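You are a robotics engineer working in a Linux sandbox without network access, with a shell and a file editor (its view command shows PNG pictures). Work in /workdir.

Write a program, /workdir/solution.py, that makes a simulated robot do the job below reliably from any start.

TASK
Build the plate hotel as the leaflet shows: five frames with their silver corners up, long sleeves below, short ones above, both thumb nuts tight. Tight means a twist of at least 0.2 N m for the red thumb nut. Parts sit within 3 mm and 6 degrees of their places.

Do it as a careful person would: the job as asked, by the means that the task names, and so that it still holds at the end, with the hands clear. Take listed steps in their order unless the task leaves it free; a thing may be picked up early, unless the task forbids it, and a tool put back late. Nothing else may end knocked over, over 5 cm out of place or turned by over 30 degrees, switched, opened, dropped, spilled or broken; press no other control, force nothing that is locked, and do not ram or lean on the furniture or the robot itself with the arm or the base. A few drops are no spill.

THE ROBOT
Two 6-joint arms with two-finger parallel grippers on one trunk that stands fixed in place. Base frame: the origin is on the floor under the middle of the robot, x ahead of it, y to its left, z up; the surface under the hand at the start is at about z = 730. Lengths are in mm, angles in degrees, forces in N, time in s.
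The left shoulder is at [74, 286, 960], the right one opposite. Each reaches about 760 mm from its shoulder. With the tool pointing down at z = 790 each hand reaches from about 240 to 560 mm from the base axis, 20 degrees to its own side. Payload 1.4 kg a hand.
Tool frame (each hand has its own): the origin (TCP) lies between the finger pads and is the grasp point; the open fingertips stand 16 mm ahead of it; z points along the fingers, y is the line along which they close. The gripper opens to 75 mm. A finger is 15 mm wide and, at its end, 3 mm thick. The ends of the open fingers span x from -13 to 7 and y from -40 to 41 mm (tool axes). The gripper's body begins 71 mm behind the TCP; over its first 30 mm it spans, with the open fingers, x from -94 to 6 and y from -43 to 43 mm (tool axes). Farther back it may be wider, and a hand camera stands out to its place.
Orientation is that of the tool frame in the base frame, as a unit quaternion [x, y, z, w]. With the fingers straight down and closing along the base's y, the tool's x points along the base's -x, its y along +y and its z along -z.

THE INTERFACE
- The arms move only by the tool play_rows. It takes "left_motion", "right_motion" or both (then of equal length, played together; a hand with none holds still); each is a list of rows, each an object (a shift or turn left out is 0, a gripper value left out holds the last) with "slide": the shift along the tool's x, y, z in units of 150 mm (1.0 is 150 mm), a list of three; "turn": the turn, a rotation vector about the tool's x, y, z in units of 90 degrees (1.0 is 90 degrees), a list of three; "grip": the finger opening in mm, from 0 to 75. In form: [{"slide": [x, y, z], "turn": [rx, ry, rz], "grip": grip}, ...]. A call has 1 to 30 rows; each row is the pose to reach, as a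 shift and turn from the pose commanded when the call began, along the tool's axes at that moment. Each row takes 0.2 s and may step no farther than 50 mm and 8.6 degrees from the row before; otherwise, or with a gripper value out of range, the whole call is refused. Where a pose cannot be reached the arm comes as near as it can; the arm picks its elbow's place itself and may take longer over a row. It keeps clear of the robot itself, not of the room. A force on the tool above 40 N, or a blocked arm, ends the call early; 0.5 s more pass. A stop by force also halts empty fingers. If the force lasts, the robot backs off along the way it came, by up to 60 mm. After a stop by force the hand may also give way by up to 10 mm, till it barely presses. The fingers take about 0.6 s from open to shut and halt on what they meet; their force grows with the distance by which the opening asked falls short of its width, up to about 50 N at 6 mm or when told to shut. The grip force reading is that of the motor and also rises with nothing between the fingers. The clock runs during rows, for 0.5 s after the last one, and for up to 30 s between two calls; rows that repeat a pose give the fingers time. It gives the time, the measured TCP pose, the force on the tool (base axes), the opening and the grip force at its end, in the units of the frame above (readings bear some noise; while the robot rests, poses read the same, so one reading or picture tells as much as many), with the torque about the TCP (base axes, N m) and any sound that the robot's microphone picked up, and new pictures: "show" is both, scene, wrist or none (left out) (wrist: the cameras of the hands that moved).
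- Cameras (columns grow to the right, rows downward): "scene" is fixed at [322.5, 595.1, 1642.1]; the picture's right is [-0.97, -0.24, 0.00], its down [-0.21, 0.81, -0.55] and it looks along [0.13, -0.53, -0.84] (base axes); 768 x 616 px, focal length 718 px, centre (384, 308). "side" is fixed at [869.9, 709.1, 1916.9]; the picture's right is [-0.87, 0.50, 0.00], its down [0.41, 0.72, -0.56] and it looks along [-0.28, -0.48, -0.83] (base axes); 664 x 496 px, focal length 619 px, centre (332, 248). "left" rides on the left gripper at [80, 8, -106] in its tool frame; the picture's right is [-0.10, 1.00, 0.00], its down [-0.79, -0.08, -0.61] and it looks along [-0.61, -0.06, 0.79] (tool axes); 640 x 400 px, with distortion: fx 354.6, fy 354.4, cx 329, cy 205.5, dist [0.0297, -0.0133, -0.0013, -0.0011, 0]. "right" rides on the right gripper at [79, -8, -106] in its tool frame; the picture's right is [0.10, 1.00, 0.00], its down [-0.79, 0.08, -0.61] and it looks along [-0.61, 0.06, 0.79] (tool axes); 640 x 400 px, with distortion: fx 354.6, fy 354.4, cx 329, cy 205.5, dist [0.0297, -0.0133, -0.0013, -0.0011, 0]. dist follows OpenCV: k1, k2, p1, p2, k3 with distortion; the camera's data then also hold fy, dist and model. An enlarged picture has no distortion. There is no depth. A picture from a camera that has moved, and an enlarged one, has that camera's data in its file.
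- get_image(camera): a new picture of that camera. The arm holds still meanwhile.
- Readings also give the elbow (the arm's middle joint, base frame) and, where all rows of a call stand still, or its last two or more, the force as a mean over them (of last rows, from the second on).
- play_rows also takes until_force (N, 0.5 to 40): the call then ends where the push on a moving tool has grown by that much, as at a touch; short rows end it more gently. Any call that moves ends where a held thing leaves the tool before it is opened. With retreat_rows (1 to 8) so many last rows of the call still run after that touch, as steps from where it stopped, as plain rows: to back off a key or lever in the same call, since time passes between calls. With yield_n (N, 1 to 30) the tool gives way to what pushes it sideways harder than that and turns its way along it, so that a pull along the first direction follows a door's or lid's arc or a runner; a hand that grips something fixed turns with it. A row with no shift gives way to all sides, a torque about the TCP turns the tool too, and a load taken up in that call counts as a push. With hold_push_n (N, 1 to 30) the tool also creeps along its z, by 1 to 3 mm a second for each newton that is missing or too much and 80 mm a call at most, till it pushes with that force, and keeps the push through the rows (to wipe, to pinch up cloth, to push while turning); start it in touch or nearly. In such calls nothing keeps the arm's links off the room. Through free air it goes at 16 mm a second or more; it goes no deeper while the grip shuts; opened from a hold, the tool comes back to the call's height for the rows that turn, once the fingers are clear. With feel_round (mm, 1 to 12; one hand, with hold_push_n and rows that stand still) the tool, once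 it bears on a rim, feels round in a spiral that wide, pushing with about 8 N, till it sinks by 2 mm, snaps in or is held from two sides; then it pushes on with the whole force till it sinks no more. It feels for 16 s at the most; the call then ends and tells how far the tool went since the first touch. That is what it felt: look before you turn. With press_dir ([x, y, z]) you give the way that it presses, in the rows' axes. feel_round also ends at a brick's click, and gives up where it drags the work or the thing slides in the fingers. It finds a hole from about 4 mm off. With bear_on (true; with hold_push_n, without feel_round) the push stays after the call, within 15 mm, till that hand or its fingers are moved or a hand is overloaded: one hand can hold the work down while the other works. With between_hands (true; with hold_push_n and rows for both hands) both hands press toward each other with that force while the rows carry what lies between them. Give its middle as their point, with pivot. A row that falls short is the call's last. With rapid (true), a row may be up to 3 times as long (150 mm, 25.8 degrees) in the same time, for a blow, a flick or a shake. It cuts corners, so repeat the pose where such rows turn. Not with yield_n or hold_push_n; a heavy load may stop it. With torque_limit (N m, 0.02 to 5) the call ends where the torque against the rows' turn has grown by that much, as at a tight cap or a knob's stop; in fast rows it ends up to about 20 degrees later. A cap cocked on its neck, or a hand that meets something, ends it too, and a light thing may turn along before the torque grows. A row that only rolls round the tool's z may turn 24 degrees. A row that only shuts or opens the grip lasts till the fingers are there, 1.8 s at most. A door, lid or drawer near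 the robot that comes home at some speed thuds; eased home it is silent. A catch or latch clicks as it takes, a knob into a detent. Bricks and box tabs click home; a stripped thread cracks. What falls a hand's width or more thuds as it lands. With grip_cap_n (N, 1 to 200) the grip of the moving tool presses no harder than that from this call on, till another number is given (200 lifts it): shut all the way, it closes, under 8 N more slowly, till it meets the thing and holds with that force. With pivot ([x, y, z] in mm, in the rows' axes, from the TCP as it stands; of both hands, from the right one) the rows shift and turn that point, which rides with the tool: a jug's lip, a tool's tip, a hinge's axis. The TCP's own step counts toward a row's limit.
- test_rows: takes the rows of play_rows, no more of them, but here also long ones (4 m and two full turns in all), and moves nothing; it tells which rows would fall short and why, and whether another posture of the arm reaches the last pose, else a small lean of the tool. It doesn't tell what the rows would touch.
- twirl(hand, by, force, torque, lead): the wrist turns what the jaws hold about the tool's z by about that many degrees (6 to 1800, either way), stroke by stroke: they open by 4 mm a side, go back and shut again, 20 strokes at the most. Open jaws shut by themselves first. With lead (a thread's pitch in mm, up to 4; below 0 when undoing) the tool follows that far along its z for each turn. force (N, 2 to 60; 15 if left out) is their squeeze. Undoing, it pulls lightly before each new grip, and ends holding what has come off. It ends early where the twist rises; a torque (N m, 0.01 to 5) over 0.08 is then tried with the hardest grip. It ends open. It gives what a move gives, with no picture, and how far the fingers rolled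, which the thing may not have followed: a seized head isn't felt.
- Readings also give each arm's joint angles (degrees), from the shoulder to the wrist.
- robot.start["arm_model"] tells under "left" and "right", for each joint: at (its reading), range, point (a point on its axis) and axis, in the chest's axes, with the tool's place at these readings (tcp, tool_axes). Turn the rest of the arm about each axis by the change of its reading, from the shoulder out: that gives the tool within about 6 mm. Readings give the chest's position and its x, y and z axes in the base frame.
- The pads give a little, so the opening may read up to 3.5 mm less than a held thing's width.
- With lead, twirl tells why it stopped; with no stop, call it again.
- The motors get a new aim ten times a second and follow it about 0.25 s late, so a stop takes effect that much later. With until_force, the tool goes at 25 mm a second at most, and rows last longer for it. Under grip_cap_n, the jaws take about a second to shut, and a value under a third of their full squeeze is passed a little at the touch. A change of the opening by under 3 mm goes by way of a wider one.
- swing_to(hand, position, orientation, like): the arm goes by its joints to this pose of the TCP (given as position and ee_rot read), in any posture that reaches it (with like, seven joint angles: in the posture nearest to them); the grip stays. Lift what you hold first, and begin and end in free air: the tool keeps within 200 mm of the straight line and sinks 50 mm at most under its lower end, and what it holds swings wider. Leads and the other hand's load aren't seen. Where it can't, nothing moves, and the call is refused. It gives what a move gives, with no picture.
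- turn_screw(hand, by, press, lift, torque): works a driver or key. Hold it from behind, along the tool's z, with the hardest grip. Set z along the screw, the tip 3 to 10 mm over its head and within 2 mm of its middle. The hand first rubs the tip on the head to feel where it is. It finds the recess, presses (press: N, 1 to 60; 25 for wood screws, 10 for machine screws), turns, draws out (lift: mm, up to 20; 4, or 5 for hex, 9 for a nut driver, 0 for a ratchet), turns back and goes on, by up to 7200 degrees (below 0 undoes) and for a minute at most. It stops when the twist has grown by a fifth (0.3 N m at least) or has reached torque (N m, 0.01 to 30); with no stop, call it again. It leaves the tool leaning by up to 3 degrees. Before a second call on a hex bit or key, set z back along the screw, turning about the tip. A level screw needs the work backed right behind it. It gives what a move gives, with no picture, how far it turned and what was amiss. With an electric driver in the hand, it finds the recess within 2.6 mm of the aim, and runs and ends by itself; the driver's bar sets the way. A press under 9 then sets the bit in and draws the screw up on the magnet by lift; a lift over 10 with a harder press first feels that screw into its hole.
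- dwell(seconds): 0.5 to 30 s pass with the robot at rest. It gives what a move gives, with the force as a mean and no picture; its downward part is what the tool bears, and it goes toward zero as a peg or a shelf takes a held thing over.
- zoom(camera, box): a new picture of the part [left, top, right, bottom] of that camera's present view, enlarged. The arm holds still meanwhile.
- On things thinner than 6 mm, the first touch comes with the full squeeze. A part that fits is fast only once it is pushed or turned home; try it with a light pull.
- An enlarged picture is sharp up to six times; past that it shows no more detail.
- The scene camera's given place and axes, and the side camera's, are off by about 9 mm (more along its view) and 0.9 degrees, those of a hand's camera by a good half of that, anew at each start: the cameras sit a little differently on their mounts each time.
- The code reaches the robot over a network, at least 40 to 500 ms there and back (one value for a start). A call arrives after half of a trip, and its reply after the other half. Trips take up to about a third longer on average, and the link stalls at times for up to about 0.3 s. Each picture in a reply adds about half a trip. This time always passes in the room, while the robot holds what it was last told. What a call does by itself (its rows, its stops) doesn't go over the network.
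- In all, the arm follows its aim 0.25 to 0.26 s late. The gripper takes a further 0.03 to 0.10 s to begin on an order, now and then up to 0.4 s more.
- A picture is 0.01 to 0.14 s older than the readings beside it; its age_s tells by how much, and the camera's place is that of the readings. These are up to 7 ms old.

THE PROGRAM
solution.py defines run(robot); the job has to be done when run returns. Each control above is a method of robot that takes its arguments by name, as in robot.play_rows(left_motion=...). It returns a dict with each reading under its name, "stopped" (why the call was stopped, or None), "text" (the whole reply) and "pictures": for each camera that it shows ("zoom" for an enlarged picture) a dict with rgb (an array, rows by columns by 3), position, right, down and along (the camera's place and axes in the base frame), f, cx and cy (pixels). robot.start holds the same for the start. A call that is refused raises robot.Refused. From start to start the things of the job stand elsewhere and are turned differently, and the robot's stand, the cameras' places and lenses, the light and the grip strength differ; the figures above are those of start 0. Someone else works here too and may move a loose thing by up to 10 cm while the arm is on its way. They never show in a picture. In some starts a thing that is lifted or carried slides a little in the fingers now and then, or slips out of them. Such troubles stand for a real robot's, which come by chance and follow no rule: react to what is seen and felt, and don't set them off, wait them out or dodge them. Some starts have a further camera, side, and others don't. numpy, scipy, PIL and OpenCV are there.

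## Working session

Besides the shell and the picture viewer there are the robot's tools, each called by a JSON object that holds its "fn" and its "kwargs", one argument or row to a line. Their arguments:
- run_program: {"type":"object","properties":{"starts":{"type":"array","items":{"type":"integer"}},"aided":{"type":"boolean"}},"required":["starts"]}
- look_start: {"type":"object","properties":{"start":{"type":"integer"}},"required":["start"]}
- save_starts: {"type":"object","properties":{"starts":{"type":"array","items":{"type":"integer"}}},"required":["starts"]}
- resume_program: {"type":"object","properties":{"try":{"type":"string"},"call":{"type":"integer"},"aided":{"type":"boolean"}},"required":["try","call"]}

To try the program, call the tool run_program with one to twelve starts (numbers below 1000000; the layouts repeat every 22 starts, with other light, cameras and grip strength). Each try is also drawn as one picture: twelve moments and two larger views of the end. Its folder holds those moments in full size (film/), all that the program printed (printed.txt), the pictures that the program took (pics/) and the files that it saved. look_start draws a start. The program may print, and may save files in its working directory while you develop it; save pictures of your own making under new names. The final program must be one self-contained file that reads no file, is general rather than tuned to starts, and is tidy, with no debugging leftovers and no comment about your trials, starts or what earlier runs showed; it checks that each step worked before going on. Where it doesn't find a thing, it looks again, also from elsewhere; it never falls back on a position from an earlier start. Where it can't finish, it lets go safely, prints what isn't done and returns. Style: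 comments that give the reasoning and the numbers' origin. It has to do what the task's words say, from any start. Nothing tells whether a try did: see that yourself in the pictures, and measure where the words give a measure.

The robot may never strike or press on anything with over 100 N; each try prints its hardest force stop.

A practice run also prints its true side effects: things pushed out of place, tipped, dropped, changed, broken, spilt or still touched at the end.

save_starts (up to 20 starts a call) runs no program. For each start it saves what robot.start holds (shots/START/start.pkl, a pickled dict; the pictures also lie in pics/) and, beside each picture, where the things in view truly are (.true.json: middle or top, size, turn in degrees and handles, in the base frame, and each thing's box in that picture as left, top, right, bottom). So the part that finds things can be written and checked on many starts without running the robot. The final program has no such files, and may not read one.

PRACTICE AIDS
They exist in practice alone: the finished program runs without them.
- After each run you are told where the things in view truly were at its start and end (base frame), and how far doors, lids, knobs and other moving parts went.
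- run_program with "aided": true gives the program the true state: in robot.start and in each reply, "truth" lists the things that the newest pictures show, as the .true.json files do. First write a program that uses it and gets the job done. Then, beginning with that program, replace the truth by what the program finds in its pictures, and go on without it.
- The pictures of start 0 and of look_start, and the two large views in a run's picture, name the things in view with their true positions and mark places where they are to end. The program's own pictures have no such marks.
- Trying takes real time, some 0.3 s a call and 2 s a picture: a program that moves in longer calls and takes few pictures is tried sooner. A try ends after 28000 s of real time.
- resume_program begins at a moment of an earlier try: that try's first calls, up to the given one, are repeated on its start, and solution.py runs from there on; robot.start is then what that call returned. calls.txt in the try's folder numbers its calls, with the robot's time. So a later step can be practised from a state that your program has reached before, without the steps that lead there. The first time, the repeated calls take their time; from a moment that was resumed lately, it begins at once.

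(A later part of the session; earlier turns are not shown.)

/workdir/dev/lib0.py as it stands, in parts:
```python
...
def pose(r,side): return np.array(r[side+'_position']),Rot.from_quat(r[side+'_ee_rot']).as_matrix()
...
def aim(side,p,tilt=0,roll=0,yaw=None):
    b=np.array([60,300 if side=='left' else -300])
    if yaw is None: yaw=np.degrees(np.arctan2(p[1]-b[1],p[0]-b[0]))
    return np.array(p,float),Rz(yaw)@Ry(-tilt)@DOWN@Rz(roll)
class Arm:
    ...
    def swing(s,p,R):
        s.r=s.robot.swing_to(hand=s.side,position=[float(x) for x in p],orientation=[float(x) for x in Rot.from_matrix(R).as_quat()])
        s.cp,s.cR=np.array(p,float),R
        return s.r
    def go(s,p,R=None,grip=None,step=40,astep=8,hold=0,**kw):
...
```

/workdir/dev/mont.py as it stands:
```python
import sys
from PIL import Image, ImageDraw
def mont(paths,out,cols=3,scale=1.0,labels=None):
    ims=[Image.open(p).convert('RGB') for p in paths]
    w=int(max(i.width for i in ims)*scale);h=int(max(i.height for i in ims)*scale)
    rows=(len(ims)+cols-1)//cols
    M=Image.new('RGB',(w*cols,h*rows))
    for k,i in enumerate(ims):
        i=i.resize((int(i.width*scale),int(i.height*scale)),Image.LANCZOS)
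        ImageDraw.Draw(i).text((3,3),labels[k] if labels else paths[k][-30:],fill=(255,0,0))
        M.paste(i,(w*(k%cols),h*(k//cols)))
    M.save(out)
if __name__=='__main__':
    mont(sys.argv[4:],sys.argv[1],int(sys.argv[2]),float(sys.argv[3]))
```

```bash
cd /workdir; head -c 9000 runs/004_start4/printed.txt; ls runs/004_start4
```

```text
/workdir/runs/004_start4 True 2
swing t=1.0 p [324.7 301.8 949.9] err [-5.3  1.8 -0.1] rot [-0.11  0.46 -2.29] q [ -0.   9. 102.  70.  90.  -2.] dq [-0.06 -0.72  0.95  0.24 -0.1  -2.36] F [-2.3, 0.3, -1.1] [0.0, 0.03, -0.04] 
t: 1.0
left_position: [324.7, 301.8, 949.9]
left_ee_rot: [0.02, 1.0, -0.001, -0.004]
left_ft_force: [-2.3, 0.3, -1.1]
left_wrist_torque: [0.0, 0.03, -0.04]
left_opening: 74.9
left_gripper_force: 0.0
left_joint angles: [-0.1, 8.8, 0.0, 102.0, 69.7, 89.9, -2.4]
left_elbow: [119.8, 300.0, 1221.1]
right_position: [286.2, -270.3, 953.0]
right_ee_rot: [-0.002, 1.0, 0.005, -0.002]
right_ft_force: [0.2, 0.2, -0.1]
right_wrist_torque: [-0.01, -0.06, -0.01]
right_opening: 74.9
right_gripper_force: 0.2
right_joint angles: [5.9, 0.5, 0.0, 110.3, 69.4, 89.4, 5.8]
right_elbow: [82.0, -298.0, 1224.2]
chest position: [-0.1, -0.0, 960.1]
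chest axes: [[1.0, 0.0, 0.0], [0.0, 1.0, 0.0], [0.0, 0.0, 1.0]]
2.1 t=2.2 p [392.6 281.2 899.3] err [-7.4  1.2 -0.7] rot [-0.09  0.69 -0.19] q [ 3. 26. 92. 63. 90. -0.] dq [-0.15 -0.93  1.67 -0.05 -0.13 -0.34] F [-2.5, 1.2, -0.5] [0.0, 0.06, -0.01] 
1.5 t=3.3 p [396.2 281.3 834.1] err [-3.8  1.3  4.1] rot [-0.08  1.03 -0.07] q [ 3. 32. 98. 51. 90. -0.] dq [-0.21 -0.23 -0.45  1.72 -0.14 -0.29] F [0.2, 0.7, 0.9] [-0.02, 0.03, -0.03] 
1.8 t=4.4 p [454.6 279.8 834.1] err [ 4.6 -0.2  4.1] rot [-0.17 -2.06 -0.39] q [ 3. 41. 82. 55. 90. -0.] dq [ 0.01 -1.33  0.98 -1.71 -0.07 -0.38] F [-3.7, 0.2, -0.4] [0.0, -0.04, 0.02] 
1.7 t=5.5 p [397.5 282.  826.6] err [-2.5  2.  -3.4] rot [-0.05  2.18 -0.07] q [ 3. 34. 97. 51. 90. -0.] dq [-0.34  1.78 -1.57  1.97 -0.16 -0.42] F [3.3, -0.8, 0.0] [-0.01, 0.03, 0.03] 
2.1 t=6.6 p [398.1 329.7 824.8] err [-1.9 -0.3 -5.2] rot [-0.06  1.26 -0.23] q [-5. 33. 98. 50. 90. -0.] dq [ 0.07  1.27 -0.49  0.48  0.06 -0.16] F [2.7, 0.4, 0.2] [-0.09, 0.04, 0.0] 
2.0 t=7.7 p [399.7 279.2 825.1] err [-0.3 -0.8 -4.9] rot [ 0.03  1.15 -0.42] q [ 3. 33. 98. 50. 90. -0.] dq [ 0.16  1.46 -0.9   0.59 -0.03 -0.26] F [1.2, 0.7, -1.1] [0.03, 0.02, -0.05] 
3.2 t=10.4 p [448.3 281.6 847.8] err [-1.7  1.6 -2.2] rot [-0.09  0.08  2.59] q [  9.  34.  92.  55.  90. -72.] dq [-0.31  0.22  0.17 -0.33 -0.1   2.28] F [0.4, 0.2, 0.5] [0.01, 0.0, 0.04] 
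5.0 t=15.0 p [447.1 278.2 842.6] err [-2.9 -1.8 -7.4] rot [-0.21  1.74 -2.59] q [-3. 35. 90. 56. 90. 71.] dq [ 0.29  1.94 -1.22  1.02 -0.08 -2.31] F [3.5, -0.1, -0.2] [0.01, 0.0, -0.03] 
3.9 t=17.9 p [543.  284.  855.6] err [-7.   4.   5.6] rot [-0.03  0.55  2.56] q [ 2. 43. 74. 44. 91.  2.] dq [-0.39 -1.52  1.25  0.83  0.69  2.06] F [-4.6, -0.1, 0.3] [0.02, 0.06, 0.05] 
2.3 t=19.4 p [635.5 282.1 861. ] err [-4.5  2.1 11. ] rot [0.13 0.69 0.78] q [ 2. 44. 80. 12. 91.  0.] dq [-0.06 -1.54 -0.33  2.57  0.59  0.44] F [-0.7, 0.5, 1.1] [0.02, 0.06, 0.0] 
2.5 t=21.5 p [506.   99.3 991.9] err [ 6.  -0.7 -8.1] rot [-0.26 -0.85 -0.29] q [24. 25. 76. 43. 90. -1.] dq [-0.25  0.42  1.61 -2.9  -0.22 -0.5 ] F [-0.1, -0.2, -1.1] [0.06, -0.05, 0.01] 
2.4 t=23.2 p [385.5  96.4 904.9] err [ 5.5 -3.6  4.9] rot [-1.45 -1.73 -0.4 ] q [32. 34. 77. 67. 90. -0.] dq [-0.07 -0.89 -0.05 -1.3  -0.32 -0.46] F [0.9, 0.6, -0.2] [0.0, -0.01, -0.04] 
2.9 t=25.3 p [336.2 332.  945.2] err [ 6.2  2.  -4.8] rot [ 0.24 -0.22  0.77] q [ -7.  11. 100.  68.  90.   1.] dq [-0.22  1.28 -0.47 -1.05  0.22  0.54] F [2.8, 0.1, 0.3] [-0.03, -0.06, 0.01] 
x t=26.1 p [334.5 332.4 945.5] err [ 3.5  2.4 -4.5] rot [0.22 0.13 0.54] q [ -7.  11. 100.  69.  90.   0.] dq [-0.31  1.03 -0.18 -0.75  0.24  0.23] F [2.0, -0.3, 0.8] [0.01, -0.06, 0.05] 
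x t=27.0 p [334.5 331.9 945.6] err [ 2.5  1.9 -4.4] rot [0.1  0.24 0.43] q [ -7.  11. 100.  69.  90.   0.] dq [-0.28  0.91 -0.04 -0.65  0.13  0.15] F [2.4, -0.2, 1.1] [-0.01, -0.04, 0.03] 
x t=27.8 p [333.6 331.9 945.9] err [ 0.6  1.9 -4.1] rot [0.1  0.35 0.43] q [ -7.  11. 100.  69.  90.   0.] dq [-0.32  0.6   0.28 -0.54  0.13  0.11] F [1.0, -0.5, -1.5] [0.01, -0.04, 0.03] 
x t=28.6 p [333.7 331.8 945.9] err [-0.3  1.8 -4.1] rot [0.1  0.35 0.43] q [ -7.  11. 100.  69.  90.   0.] dq [-0.32  0.4   0.52 -0.58  0.13  0.11] F [0.7, 0.6, -0.1] [0.01, -0.04, 0.01] 
x t=29.4 p [333.8 331.7 945.9] err [-1.2  1.7 -4.1] rot [0.1  0.35 0.43] q [ -7.  11. 100.  69.  90.   0.] dq [-0.32  0.21  0.75 -0.62  0.13  0.11] F [-0.3, -0.2, -0.4] [-0.02, -0.02, 0.05] 
x t=30.3 p [333.7 331.6 946. ] err [-2.3  1.6 -4. ] rot [0.1  0.35 0.43] q [ -7.  11. 100.  69.  90.   0.] dq [-0.32 -0.04  1.02 -0.65  0.13  0.11] F [-0.3, 0.3, -0.8] [0.01, -0.04, 0.01] 
x t=31.1 p [333.8 331.6 946. ] err [-1.2  1.6 -4. ] rot [0.1  0.35 0.43] q [ -7.  11. 100.  69.  90.   0.] dq [-0.3   0.2   0.74 -0.6   0.13  0.13] F [-0.1, 0.3, -1.3] [0.0, 0.0, 0.02] 
x t=31.9 p [333.8 331.5 946.1] err [-0.2  1.5 -3.9] rot [0.1  0.35 0.43] q [ -7.  11. 100.  69.  90.   0.] dq [-0.26  0.41  0.46 -0.53  0.13  0.17] F [1.1, 0.4, 0.1] [0.01, -0.02, 0.03] 
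x t=32.7 p [333.8 331.5 946.1] err [ 0.8  1.5 -3.9] rot [0.1  0.35 0.43] q [ -7.  11. 100.  69.  90.   0.] dq [-0.24  0.62  0.2  -0.49  0.13  0.19] F [-0.3, 0.0, 0.2] [0.04, -0.04, 0.01] 
x t=33.5 p [333.8 331.5 946.2] err [ 1.8  1.5 -3.8] rot [0.1  0.35 0.43] q [ -7.  11. 100.  69.  90.   0.] dq [-0.22  0.84 -0.07 -0.43  0.13  0.21] F [1.1, 1.4, 0.0] [0.0, -0.03, -0.01] 
x t=34.4 p [333.9 331.5 946.1] err [ 2.9  1.5 -3.9] rot [0.21 0.36 0.43] q [ -6.  11. 100.  69.  90.   0.] dq [-0.14  1.07 -0.33 -0.41  0.25  0.29] F [2.1, 0.2, 0.0] [0.01, -0.02, 0.02] 
x t=35.2 p [333.9 331.5 946.3] err [ 3.9  1.5 -3.7] rot [0.21 0.36 0.43] q [ -6.  11. 100.  69.  90.   0.] dq [-0.12  1.28 -0.62 -0.33  0.25  0.31] F [2.8, 0.6, 0.5] [0.02, 0.01, 0.06] 
y t=36.0 p [333.7 331.8 946.3] err [ 3.7  0.8 -3.7] rot [0.21 0.36 0.43] q [ -7.  11. 100.  69.  90.   0.] dq [ 0.    1.22 -0.55 -0.34  0.25  0.43] F [2.2, 0.0, 0.4] [0.01, 0.01, 0.01] 
y t=36.9 p [333.7 332.  946.3] err [ 3.7  0.  -3.7] rot [0.21 0.36 0.54] q [ -7.  11. 100.  69.  90.   0.] dq [ 0.13  1.2  -0.52 -0.35  0.25  0.67] F [2.9, 0.9, 0.7] [0.05, -0.01, 0.05] 
y t=37.7 p [333.3 332.7 946. ] err [ 3.3 -0.3 -4. ] rot [0.21 0.36 0.54] q [ -7.  11. 100.  69.  90.   0.] dq [ 0.18  1.11 -0.35 -0.43  0.25  0.72] F [2.2, 0.4, 0.5] [-0.01, 0.03, 0.02] 
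y t=38.5 p [333.2 333.2 946.4] err [ 3.2 -0.8 -3.6] rot [0.22 0.24 0.43] q [ -7.  11. 100.  69.  90.  -0.] dq [ 0.28  0.96 -0.28 -0.46  0.24  0.71] F [2.4, -1.1, 0.2] [0.03, 0.0, 0.0] 
y t=39.3 p [333.1 332.9 946.4] err [ 3.1 -0.1 -3.6] rot [0.22 0.24 0.31] q [ -7.  11. 100.  69.  90.  -0.] dq [ 0.17  0.96 -0.28 -0.47  0.24  0.48] F [3.4, 0.3, -0.3] [0.05, 0.0, 0.05] 
y t=40.2 p [333.1 332.7 946.4] err [ 3.1  0.7 -3.6] rot [0.22 0.24 0.31] q [ -7.  11. 100.  69.  90.  -0.] dq [ 0.02  0.98 -0.3  -0.46  0.24  0.34] F [1.3, 0.8, -0.6] [0.0, -0.02, 0.06] 
y t=41.0 p [333.2 332.1 946.7] err [ 3.2  1.1 -3.3] rot [0.22 0.24 0.2 ] q [ -7.  11. 100.  69.  90.  -0.] dq [-0.03  1.   -0.4  -0.39  0.24  0.17] F [1.6, 0.4, -0.1] [0.0, -0.01, -0.01] 
y t=41.9 p [333.2 331.8 946.7] err [ 3.2  1.8 -3.3] rot [0.22 0.24 0.2 ] q [ -7.  11. 100.  69.  90.   0.] dq [-0.16  1.02 -0.42 -0.39  0.24  0.04] F [1.9, 0.3, 0.4] [-0.02, -0.04, 0.03] 
dwell t=45.5 p [333.1 331.8 946.7] err [ 3.1  1.8 -3.3] rot [0.22 0.24 0.2 ] q [ -7.  11. 100.  69.  90.   0.] dq [-0.16  1.   -0.39 -0.39  0.24  0.04] F [1.2, 1.2, 0.0] [0.01, -0.04, 0.01] 
swing t=46.4 p [ 325.3 -297.4  949.3] err [-4.7  2.6 -0.7] rot [ 0.34  0.11 -1.03] q [  0.   9. 102.  69.  90.   1.] dq [ 0.15 -0.89  1.22 -0.22 -0.34  1.18] F [-1.8, -0.7, -0.2] [0.03, 0.02, 0.0] 
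t: 46.4
left_position: [333.0, 331.8, 946.7]
left_ee_rot: [-0.057, 0.998, 0.002, -0.002]
left_ft_force: [2.2, 0.3, -0.8]
left_wrist_torque: [-0.01, -0.03, -0.02]
left_opening: 74.9
left_gripper_force: 0.0
left_joint angles: [-6.5, 10.9, 0.0, 100.3, 69.1, 90.2, 0.0]
left_elbow: [129.0, 308.1, 1218.8]
right_position: [325.3, -297.4, 949.3]
right_ee_rot: [0.009, 1.0, 0.003, -0.001]
right_ft_force: [-1.8, -0.7, -0.2]
right_wrist_torque: [0.03, 0.02, 0.0]
right_opening: 74.9
right_gripper_force: 0.1
right_joint angles: [0.2, 8.6, 0.0, 102.4, 69.2, 89.7, 1.2]
right_elbow: [118.9, -300.0, 1220.9]
chest position: [-0.1, -0.0, 960.1]
chest axes: [[1.0, 0.0, 0.0], [0.0, 1.0, 0.0], [0.0, 0.0, 1.0]]
2.1 t=47.6 p [ 397.6 -279.1  904.2] err [-2.4  0.9  4.2] rot [ 0.33  0.58 -0.5 ] q [ 3. 27. 89. 65. 90.  0.] dq [-0.06 -0.18 -0.61  1.35 -0.36  0.44] F [-2.8, 0.7, -1.2] [0.0, 0.1, -0.02] 
2.0 t=48.7 p [ 397.3 -279.4  839.5] err [-2.7  0.6  9.5] rot [ 0.2   1.15 -0.5 ] q [ 3. 32. 97. 52. 90.  0.] dq [-0.06 -0.4  -1.51  3.06 -0.27  0.44] F [0.2, -0.6, 1.2] [0.03, 0.03, -0.03] 
2.0 t=49.8 p [ 455.4 -277.8  836.6] err [5.4 2.2 6.6] rot [ 0.39 -1.94 -0.19] q [ 3. 41. 82. 56. 90.  0.] dq [ 0.12 -1.22  0.2  -0.94 -0.29  0.31] F [-3.5, 0.6, -0.3] [-0.01, 0.01, -0.02] 
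1.9 t=50.8 p [ 397.2 -279.6  828.1] err [-2.8  0.4 -1.9] rot [ 0.17  1.95 -0.5 ] q [ 3. 33. 97. 51. 90.  0.] dq [-0.1   1.38 -1.36  1.92 -0.29  0.4 ] F [3.2, 0.0, -1.1] [0.04, 0.03, 0.01] 
2.2 t=51.9 p [ 398.6 -328.3  825.4] err [-1.4  1.7 -4.6] rotcalls.txt
film
film.png
log.pkl
pics
printed.txt
solution.py
```

```bash
cd /workdir; ls runs/004_start4/pics | grep png | tr '\n' ' '; python3 dev/mont.py dev/m1.png 3 0.9 $(ls runs/004_start4/pics/*_left.png | sed -n '2,3p;8,14p')
```

```text
000_left.png 000_right.png 000_scene.png 000_side.png 002_left.png 003_left.png 004_left.png 005_left.png 007_left.png 008_left.png 009_left.png 010_left.png 012_left.png 013_left.png 014_left.png 016_left.png 017_left.png 044_right.png 045_right.png 046_right.png 047_right.png 049_right.png 050_right.png 051_right.png 052_right.png 054_right.png 055_right.png 056_right.png 058_right.png 059_right.png 
```

View /workdir/dev/m1.png

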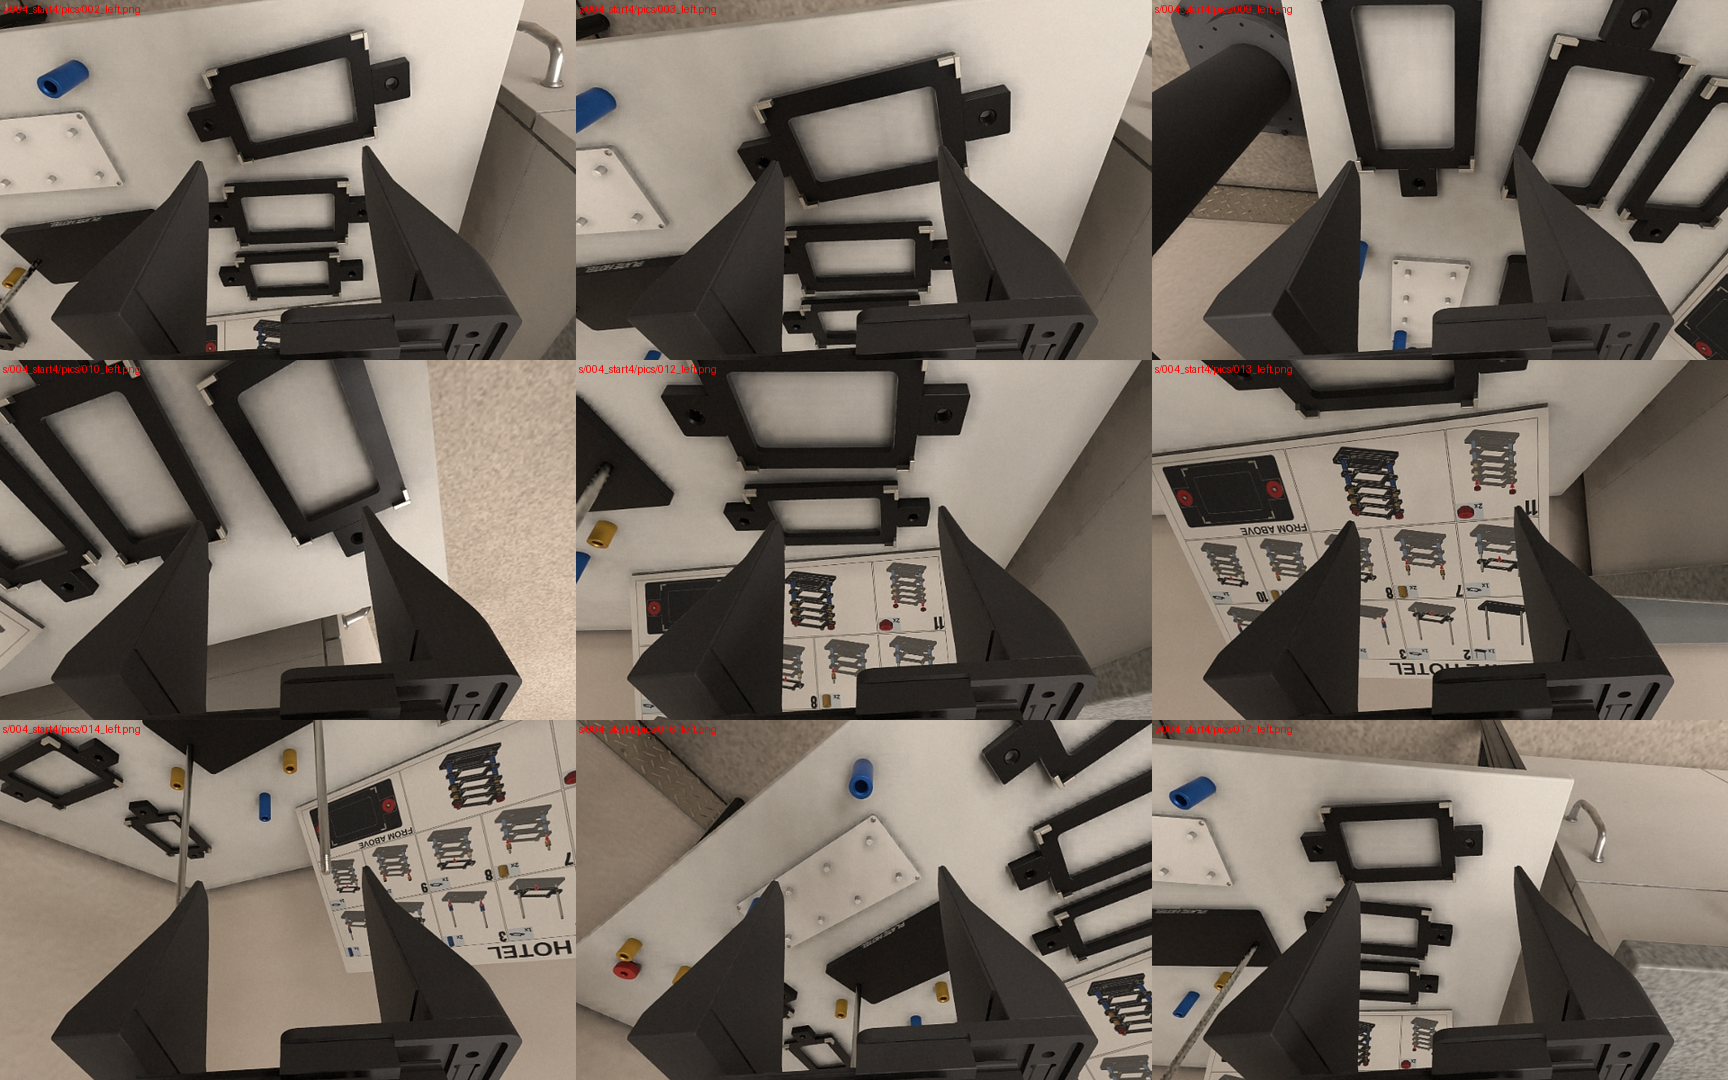

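```bash
cd /workdir; python3 -c "
from PIL import Image
im=Image.open('runs/004_start4/film.png');print(im.size)
import glob
print([(f,Image.open(f).size) for f in sorted(glob.glob('runs/004_start4/film/*'))][:3])"; cat runs/004_start4/pics/002_left.json
```

```text
(1280, 1000)
[('runs/004_start4/film/00_0s.png', (640, 400)), ('runs/004_start4/film/01_6s.png', (640, 400)), ('runs/004_start4/film/02_21s.png', (640, 400))]
{"position": [314.4, 294.0, 1007.1], "right": [0.1589, 0.9873, -0.0046], "down": [0.7884, -0.1241, 0.6024], "along": [0.5942, -0.0993, -0.7981], "f": 354.6, "cx": 329.0, "cy": 205.5, "fy": 354.4, "dist": [0.0297, -0.0133, -0.0013, -0.0011, 0], "model": "radial", "age_s": 0.029}
```

View /workdir/runs/004_start4/film.png

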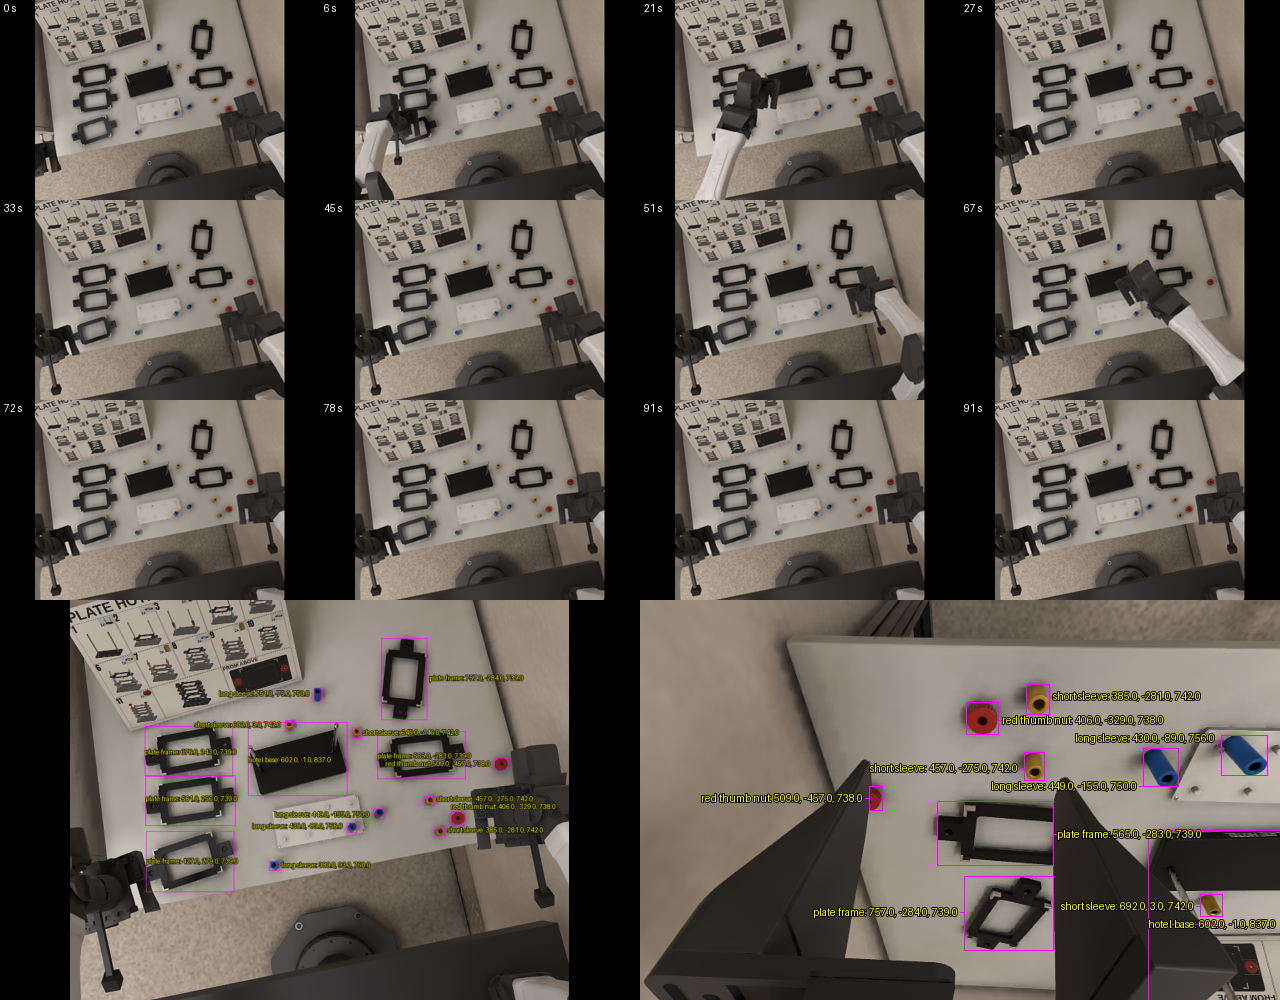

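```bash
cd /workdir; cat >> dev/lib0.py <<'E'
def proj(p,X):
    X=np.asarray(X,float)-p['position']; z=X@p['along']
    return np.stack([p['cx']+p['f']*(X@p['right'])/z,p['cy']+p['f']*(X@p['down'])/z],-1)
CAMP={'left':np.array([80,8,-106.]),'right':np.array([79,-8,-106.])}
def campose(r,side):
    p,R=pose(r,side)
    s=1 if side=='left' else -1
    A=np.array([[-.1*s,.995,0],[-.786,-.079*s,-.612],[-.609,-.061*s,.791]])
    return dict(position=p+R@CAMP[side],right=R@A[0],down=R@A[1],along=R@A[2],f=354.6,cx=329,cy=205.5)
def zoomat(robot,cam,P,X,half):
    u,v=proj(P,X); W,H=(640,400) if cam in('left','right') else P['rgb'].shape[1::-1]
    hw=half;hh=half*H/W
    u=min(max(u,hw),W-hw);v=min(max(v,hh),H-hh)
    return robot.zoom(camera=cam,box=[int(u-hw),int(v-hh),int(u+hw),int(v+hh)])
E
cat > dev/e2.py <<'E'
def run(robot):
    L=Arm(robot,'left');R=Arm(robot,'right')
    log=[]
    def z(A,X,half):
        r=zoomat(robot,A.side,campose(A.r,A.side),X,half);log.append(r);return r
    L.swing(*aim('left',[330,300,950]))
    R.swing(*aim('right',[330,-300,950]))
    L.go(*aim('left',[470,280,900]));z(L,[427,279,739],200)
    L.go(*aim('left',[400,280,830],30));L.go(*aim('left',[400,280,790],30));z(L,[427,279,739],300);z(L,[427,200,739],120)
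    L.go(*aim('left',[450,200,1000],35));L.go(*aim('left',[540,100,1000],35));z(L,[596,81,935],100);z(L,[596,81,935],55)
    L.go(*aim('left',[330,300,950]))
    R.go(*aim('right',[450,-300,830]));z(R,[406,-329,738],70);z(R,[385,-281,742],70)
    R.go(*aim('right',[400,-300,830],25));R.go(*aim('right',[400,-300,800],25));z(R,[406,-329,738],70);z(R,[385,-281,742],70)
    R.go(*aim('right',[330,-300,950]))
    # right hand seen from the side by the left camera
    R.go(*aim('right',[330,-130,960],0,0,0))
    L.go(*aim('left',[300,150,1000],0,0,-50))
    L.go(*aim('left',[330,60,1000],50,0,-80),show='wrist');log.append(L.r)
    R.go(R.cp,R.cR,grip=0,hold=3)
    log.append(robot.get_image(camera='left'));log.append(robot.get_image(camera='right'))
    R.go(*aim('right',[330,-130,960],0,0,80),grip=75,show='both');log.append(R.r)
    log.append(robot.get_image(camera='left'))
    R.go(R.cp,R.cR,grip=0,hold=3)
    log.append(robot.get_image(camera='left'))
    R.go(R.cp,R.cR,grip=18,hold=3)
    log.append(robot.get_image(camera='right'))
    pickle.dump(log,open('log.pkl','wb'))
E
cat dev/lib0.py dev/e2.py > solution.py
```

```text
(no output)
```

{"fn": "run_program", "kwargs": {
  "starts": [4],
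  "aided": true
}}

```text
start 4: the program ran to its end; ended at 34 s after 33 calls; force stops 0; side effects: none; picture: runs/005_start4/film.png
truly, at the start (base frame, mm): hotel base middle [602.0, -1.0, 837.0], turned -86.0 degrees; plate frame middle [676.0, 243.0, 739.0], turned -90.0 degrees; long sleeve middle [751.0, -75.0, 750.0], turned -103.0 degrees; long sleeve middle [430.0, -89.0, 756.0], turned 31.0 degrees; plate frame middle [757.0, -284.0, 739.0], turned -18.0 degrees; long sleeve middle [380.0, 93.0, 750.0], turned -137.0 degrees; long sleeve middle [449.0, -155.0, 750.0], turned 46.0 degrees; plate frame middle [561.0, 256.0, 739.0], turned -92.0 degrees; short sleeve middle [457.0, -275.0, 742.0], turned -122.0 degrees; short sleeve middle [385.0, -281.0, 742.0], turned -75.0 degrees; plate frame middle [565.0, -283.0, 739.0], turned -94.0 degrees; short sleeve middle [692.0, 3.0, 742.0], turned 121.0 degrees; short sleeve middle [645.0, -146.0, 742.0], turned -125.0 degrees; plate frame middle [427.0, 279.0, 739.0], turned -83.0 degrees; red thumb nut middle [509.0, -457.0, 738.0], turned -170.0 degrees; red thumb nut middle [406.0, -329.0, 738.0], turned -130.0 degrees
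truly, at the end (base frame, mm): hotel base middle [602.0, -1.0, 837.0], turned -86.0 degrees; plate frame middle [676.0, 243.0, 739.0], turned -90.0 degrees; long sleeve middle [751.0, -75.0, 750.0], turned -103.0 degrees; long sleeve middle [430.0, -89.0, 756.0], turned 31.0 degrees; plate frame middle [757.0, -284.0, 739.0], turned -18.0 degrees; long sleeve middle [380.0, 93.0, 750.0], turned -137.0 degrees; long sleeve middle [449.0, -155.0, 750.0], turned 46.0 degrees; plate frame middle [561.0, 256.0, 739.0], turned -92.0 degrees; short sleeve middle [457.0, -275.0, 742.0], turned -122.0 degrees; short sleeve middle [385.0, -281.0, 742.0], turned -75.0 degrees; plate frame middle [565.0, -283.0, 739.0], turned -94.0 degrees; short sleeve middle [692.0, 3.0, 742.0], turned 121.0 degrees; short sleeve middle [645.0, -146.0, 742.0], turned -125.0 degrees; plate frame middle [424.0, 214.0, 739.0], turned -81.0 degrees; red thumb nut middle [509.0, -457.0, 738.0], turned -170.0 degrees; red thumb nut middle [406.0, -329.0, 738.0], turned -130.0 degrees
```

```bash
cd /workdir; P=runs/005_start4/pics; ls $P | grep png | tr '\n' ' '; python3 dev/mont.py dev/m1.png 3 1.0 $P/*_zoom.png;  python3 dev/mont.py dev/m2.png 3 0.9 $(ls $P/*_left.png $P/*_right.png | grep -v 000_)
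```

```text
000_left.png 000_right.png 000_scene.png 000_side.png 004_zoom.png 008_zoom.png 009_zoom.png 012_zoom.png 013_zoom.png 017_zoom.png 018_zoom.png 021_zoom.png 022_zoom.png 027_left.png 030_left.png 031_right.png 032_right.png 032_scene.png 033_left.png 035_left.png 037_right.png 
```

View /workdir/dev/m1.png

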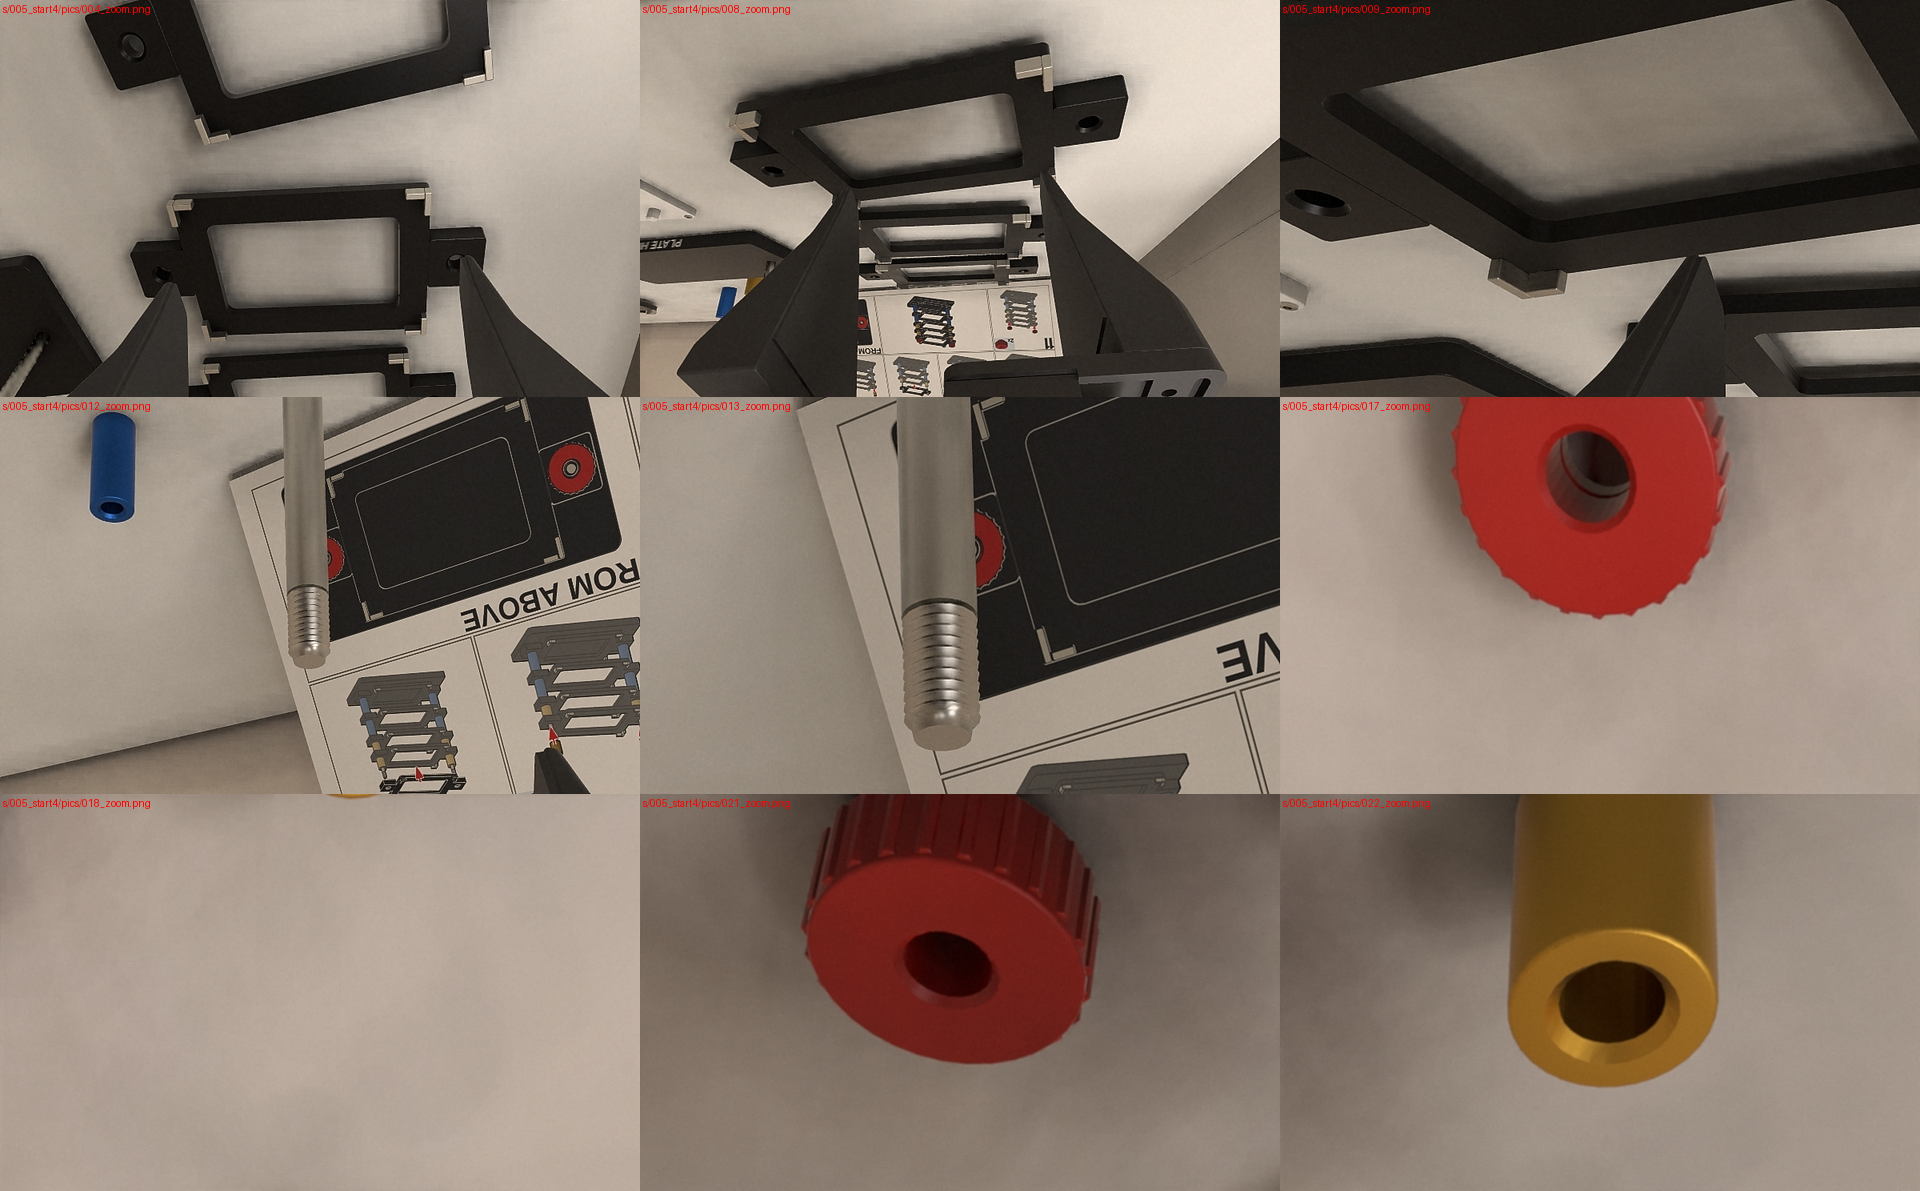

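View /workdir/dev/m2.png

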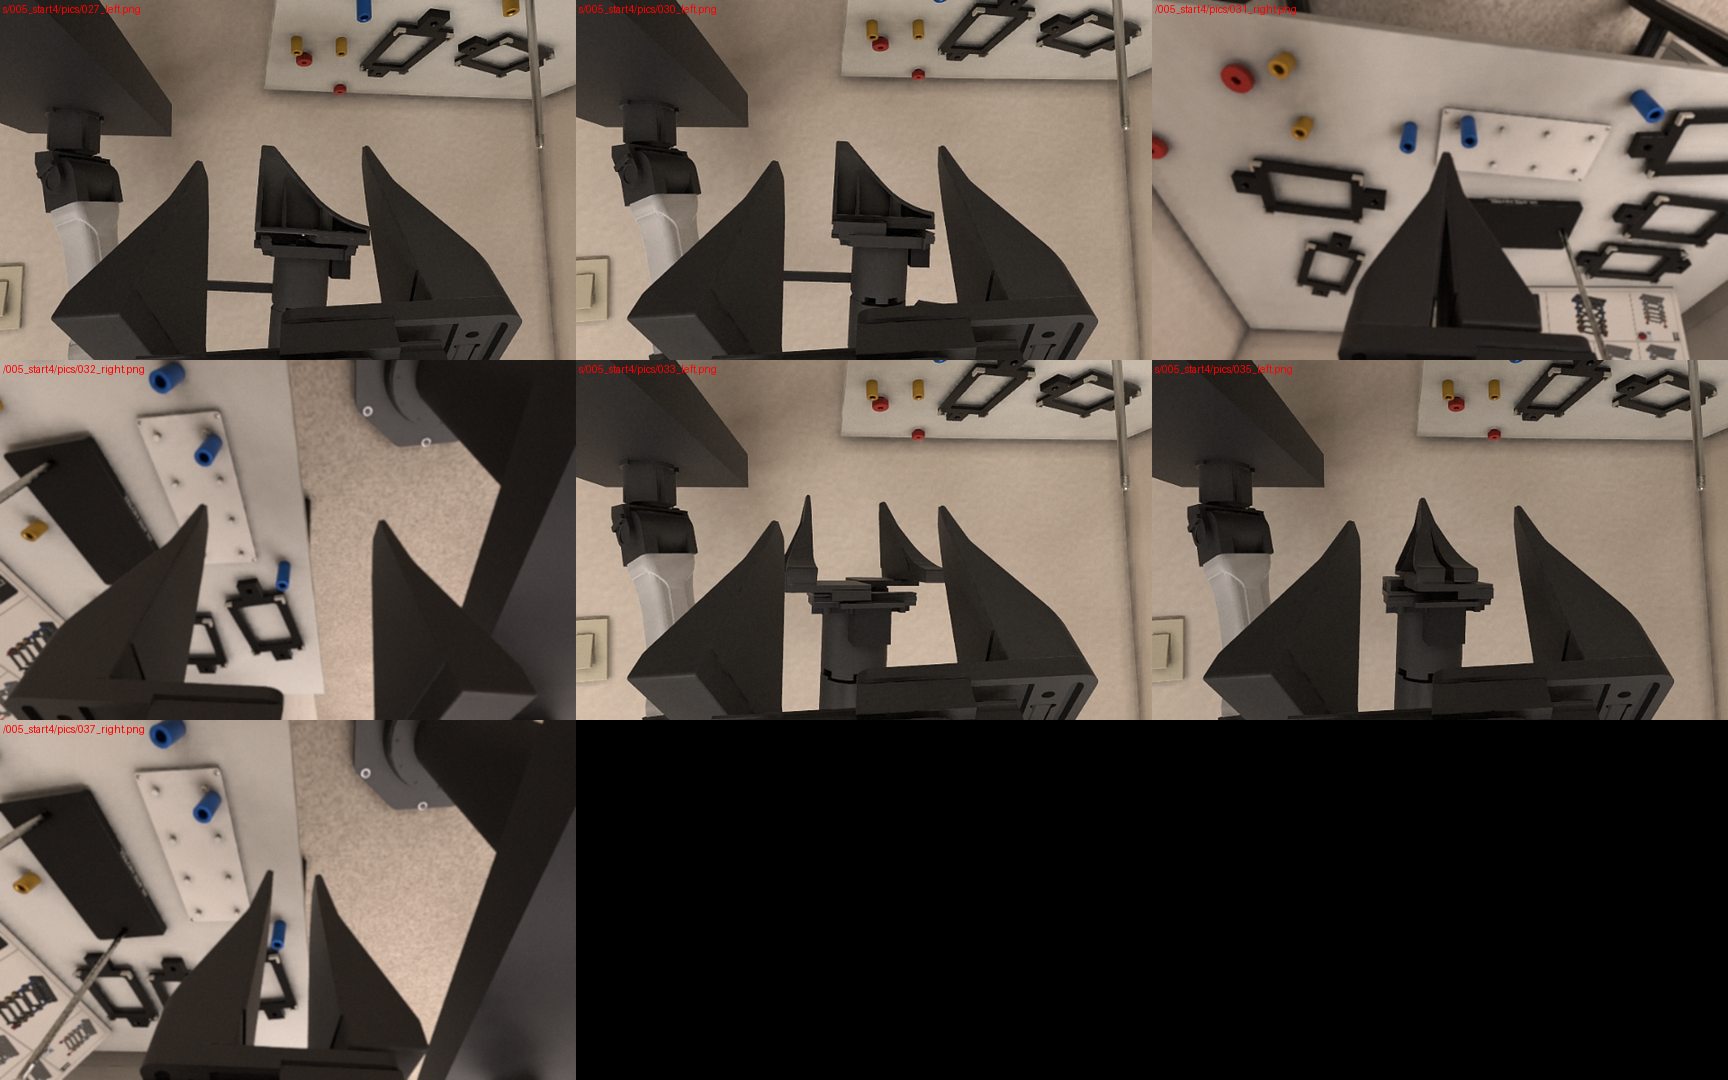

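```bash
cd /workdir; cat > dev/util.py <<'E'
import json, numpy as np, cv2, pickle
from PIL import Image
def load(path):
    p=json.load(open(path.replace('.png','.json')))
    p={k:(np.array(v) if isinstance(v,list) else v) for k,v in p.items()}
    p['rgb']=np.array(Image.open(path).convert('RGB')); return p
def proj(p,X):
    X=np.asarray(X,float)-p['position']; z=X@p['along']
    x=(X@p['right'])/z;y=(X@p['down'])/z
    if p.get('dist') is not None:
        k1,k2,p1,p2,k3=p['dist'];r=x*x+y*y;g=1+k1*r+k2*r*r
        x,y=x*g+2*p1*x*y+p2*(r+2*x*x),y*g+p1*(r+2*y*y)+2*p2*x*y
    return np.stack([p['cx']+p['f']*x,p['cy']+p.get('fy',p['f'])*y],-1)
def back(p,uv,z):
    d=p['along']+p['right']*(uv[0]-p['cx'])/p['f']+p['down']*(uv[1]-p['cy'])/p['f']
    return p['position']+d*(z-p['position'][2])/d[2]
E
python3 - <<'E'
import sys;sys.path.insert(0,'/workdir/dev')
from util import *
p=load('runs/003_start1/pics/007_zoom.png')
h=np.array([back(p,uv,742) for uv in [(885.5-768,343),(1400.5-768,166)]]);print(h,np.linalg.norm(h[0]-h[1]))
c=h.mean(0);u=(h[1]-h[0]);u/=np.linalg.norm(u);v=np.cross([0,0,1],u)
S=7
X,Y=np.meshgrid(np.arange(-105*S,105*S)/S,np.arange(55*S,-55*S,-1)/S)
uv=proj(p,c+X[...,None]*u+Y[...,None]*v).astype(np.float32)
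im=cv2.remap(p['rgb'],uv[...,0]-.5,uv[...,1]-.5,cv2.INTER_CUBIC)
im=(255*(im/255.)**.5).astype(np.uint8)
for x in range(-100,101,10):
    cv2.line(im,((x+105)*S,0),((x+105)*S,im.shape[0]),(255,0,0) if x else (0,0,255),1)
for y in range(-50,51,10): cv2.line(im,(0,(55-y)*S),(im.shape[1],(55-y)*S),(255,0,0) if y else (0,0,255),1)
Image.fromarray(im).save('dev/m1.png')
p=load('runs/003_start1/pics/006_zoom.png')
print([back(p,uv,944) for uv in [(161.5,319.5),(572,72)]],np.linalg.norm(back(p,(161.5,319.5),944)-back(p,(572,72),944)))
E
```

```text
[[657.11232196 449.69769881 742.        ]
 [620.69954719 285.1781703  742.        ]] 168.50093599145512
[array([553.45319314, 133.27169447, 944.        ]), array([554.4428694 , -34.44023235, 944.        ])] 167.71484686584583
```

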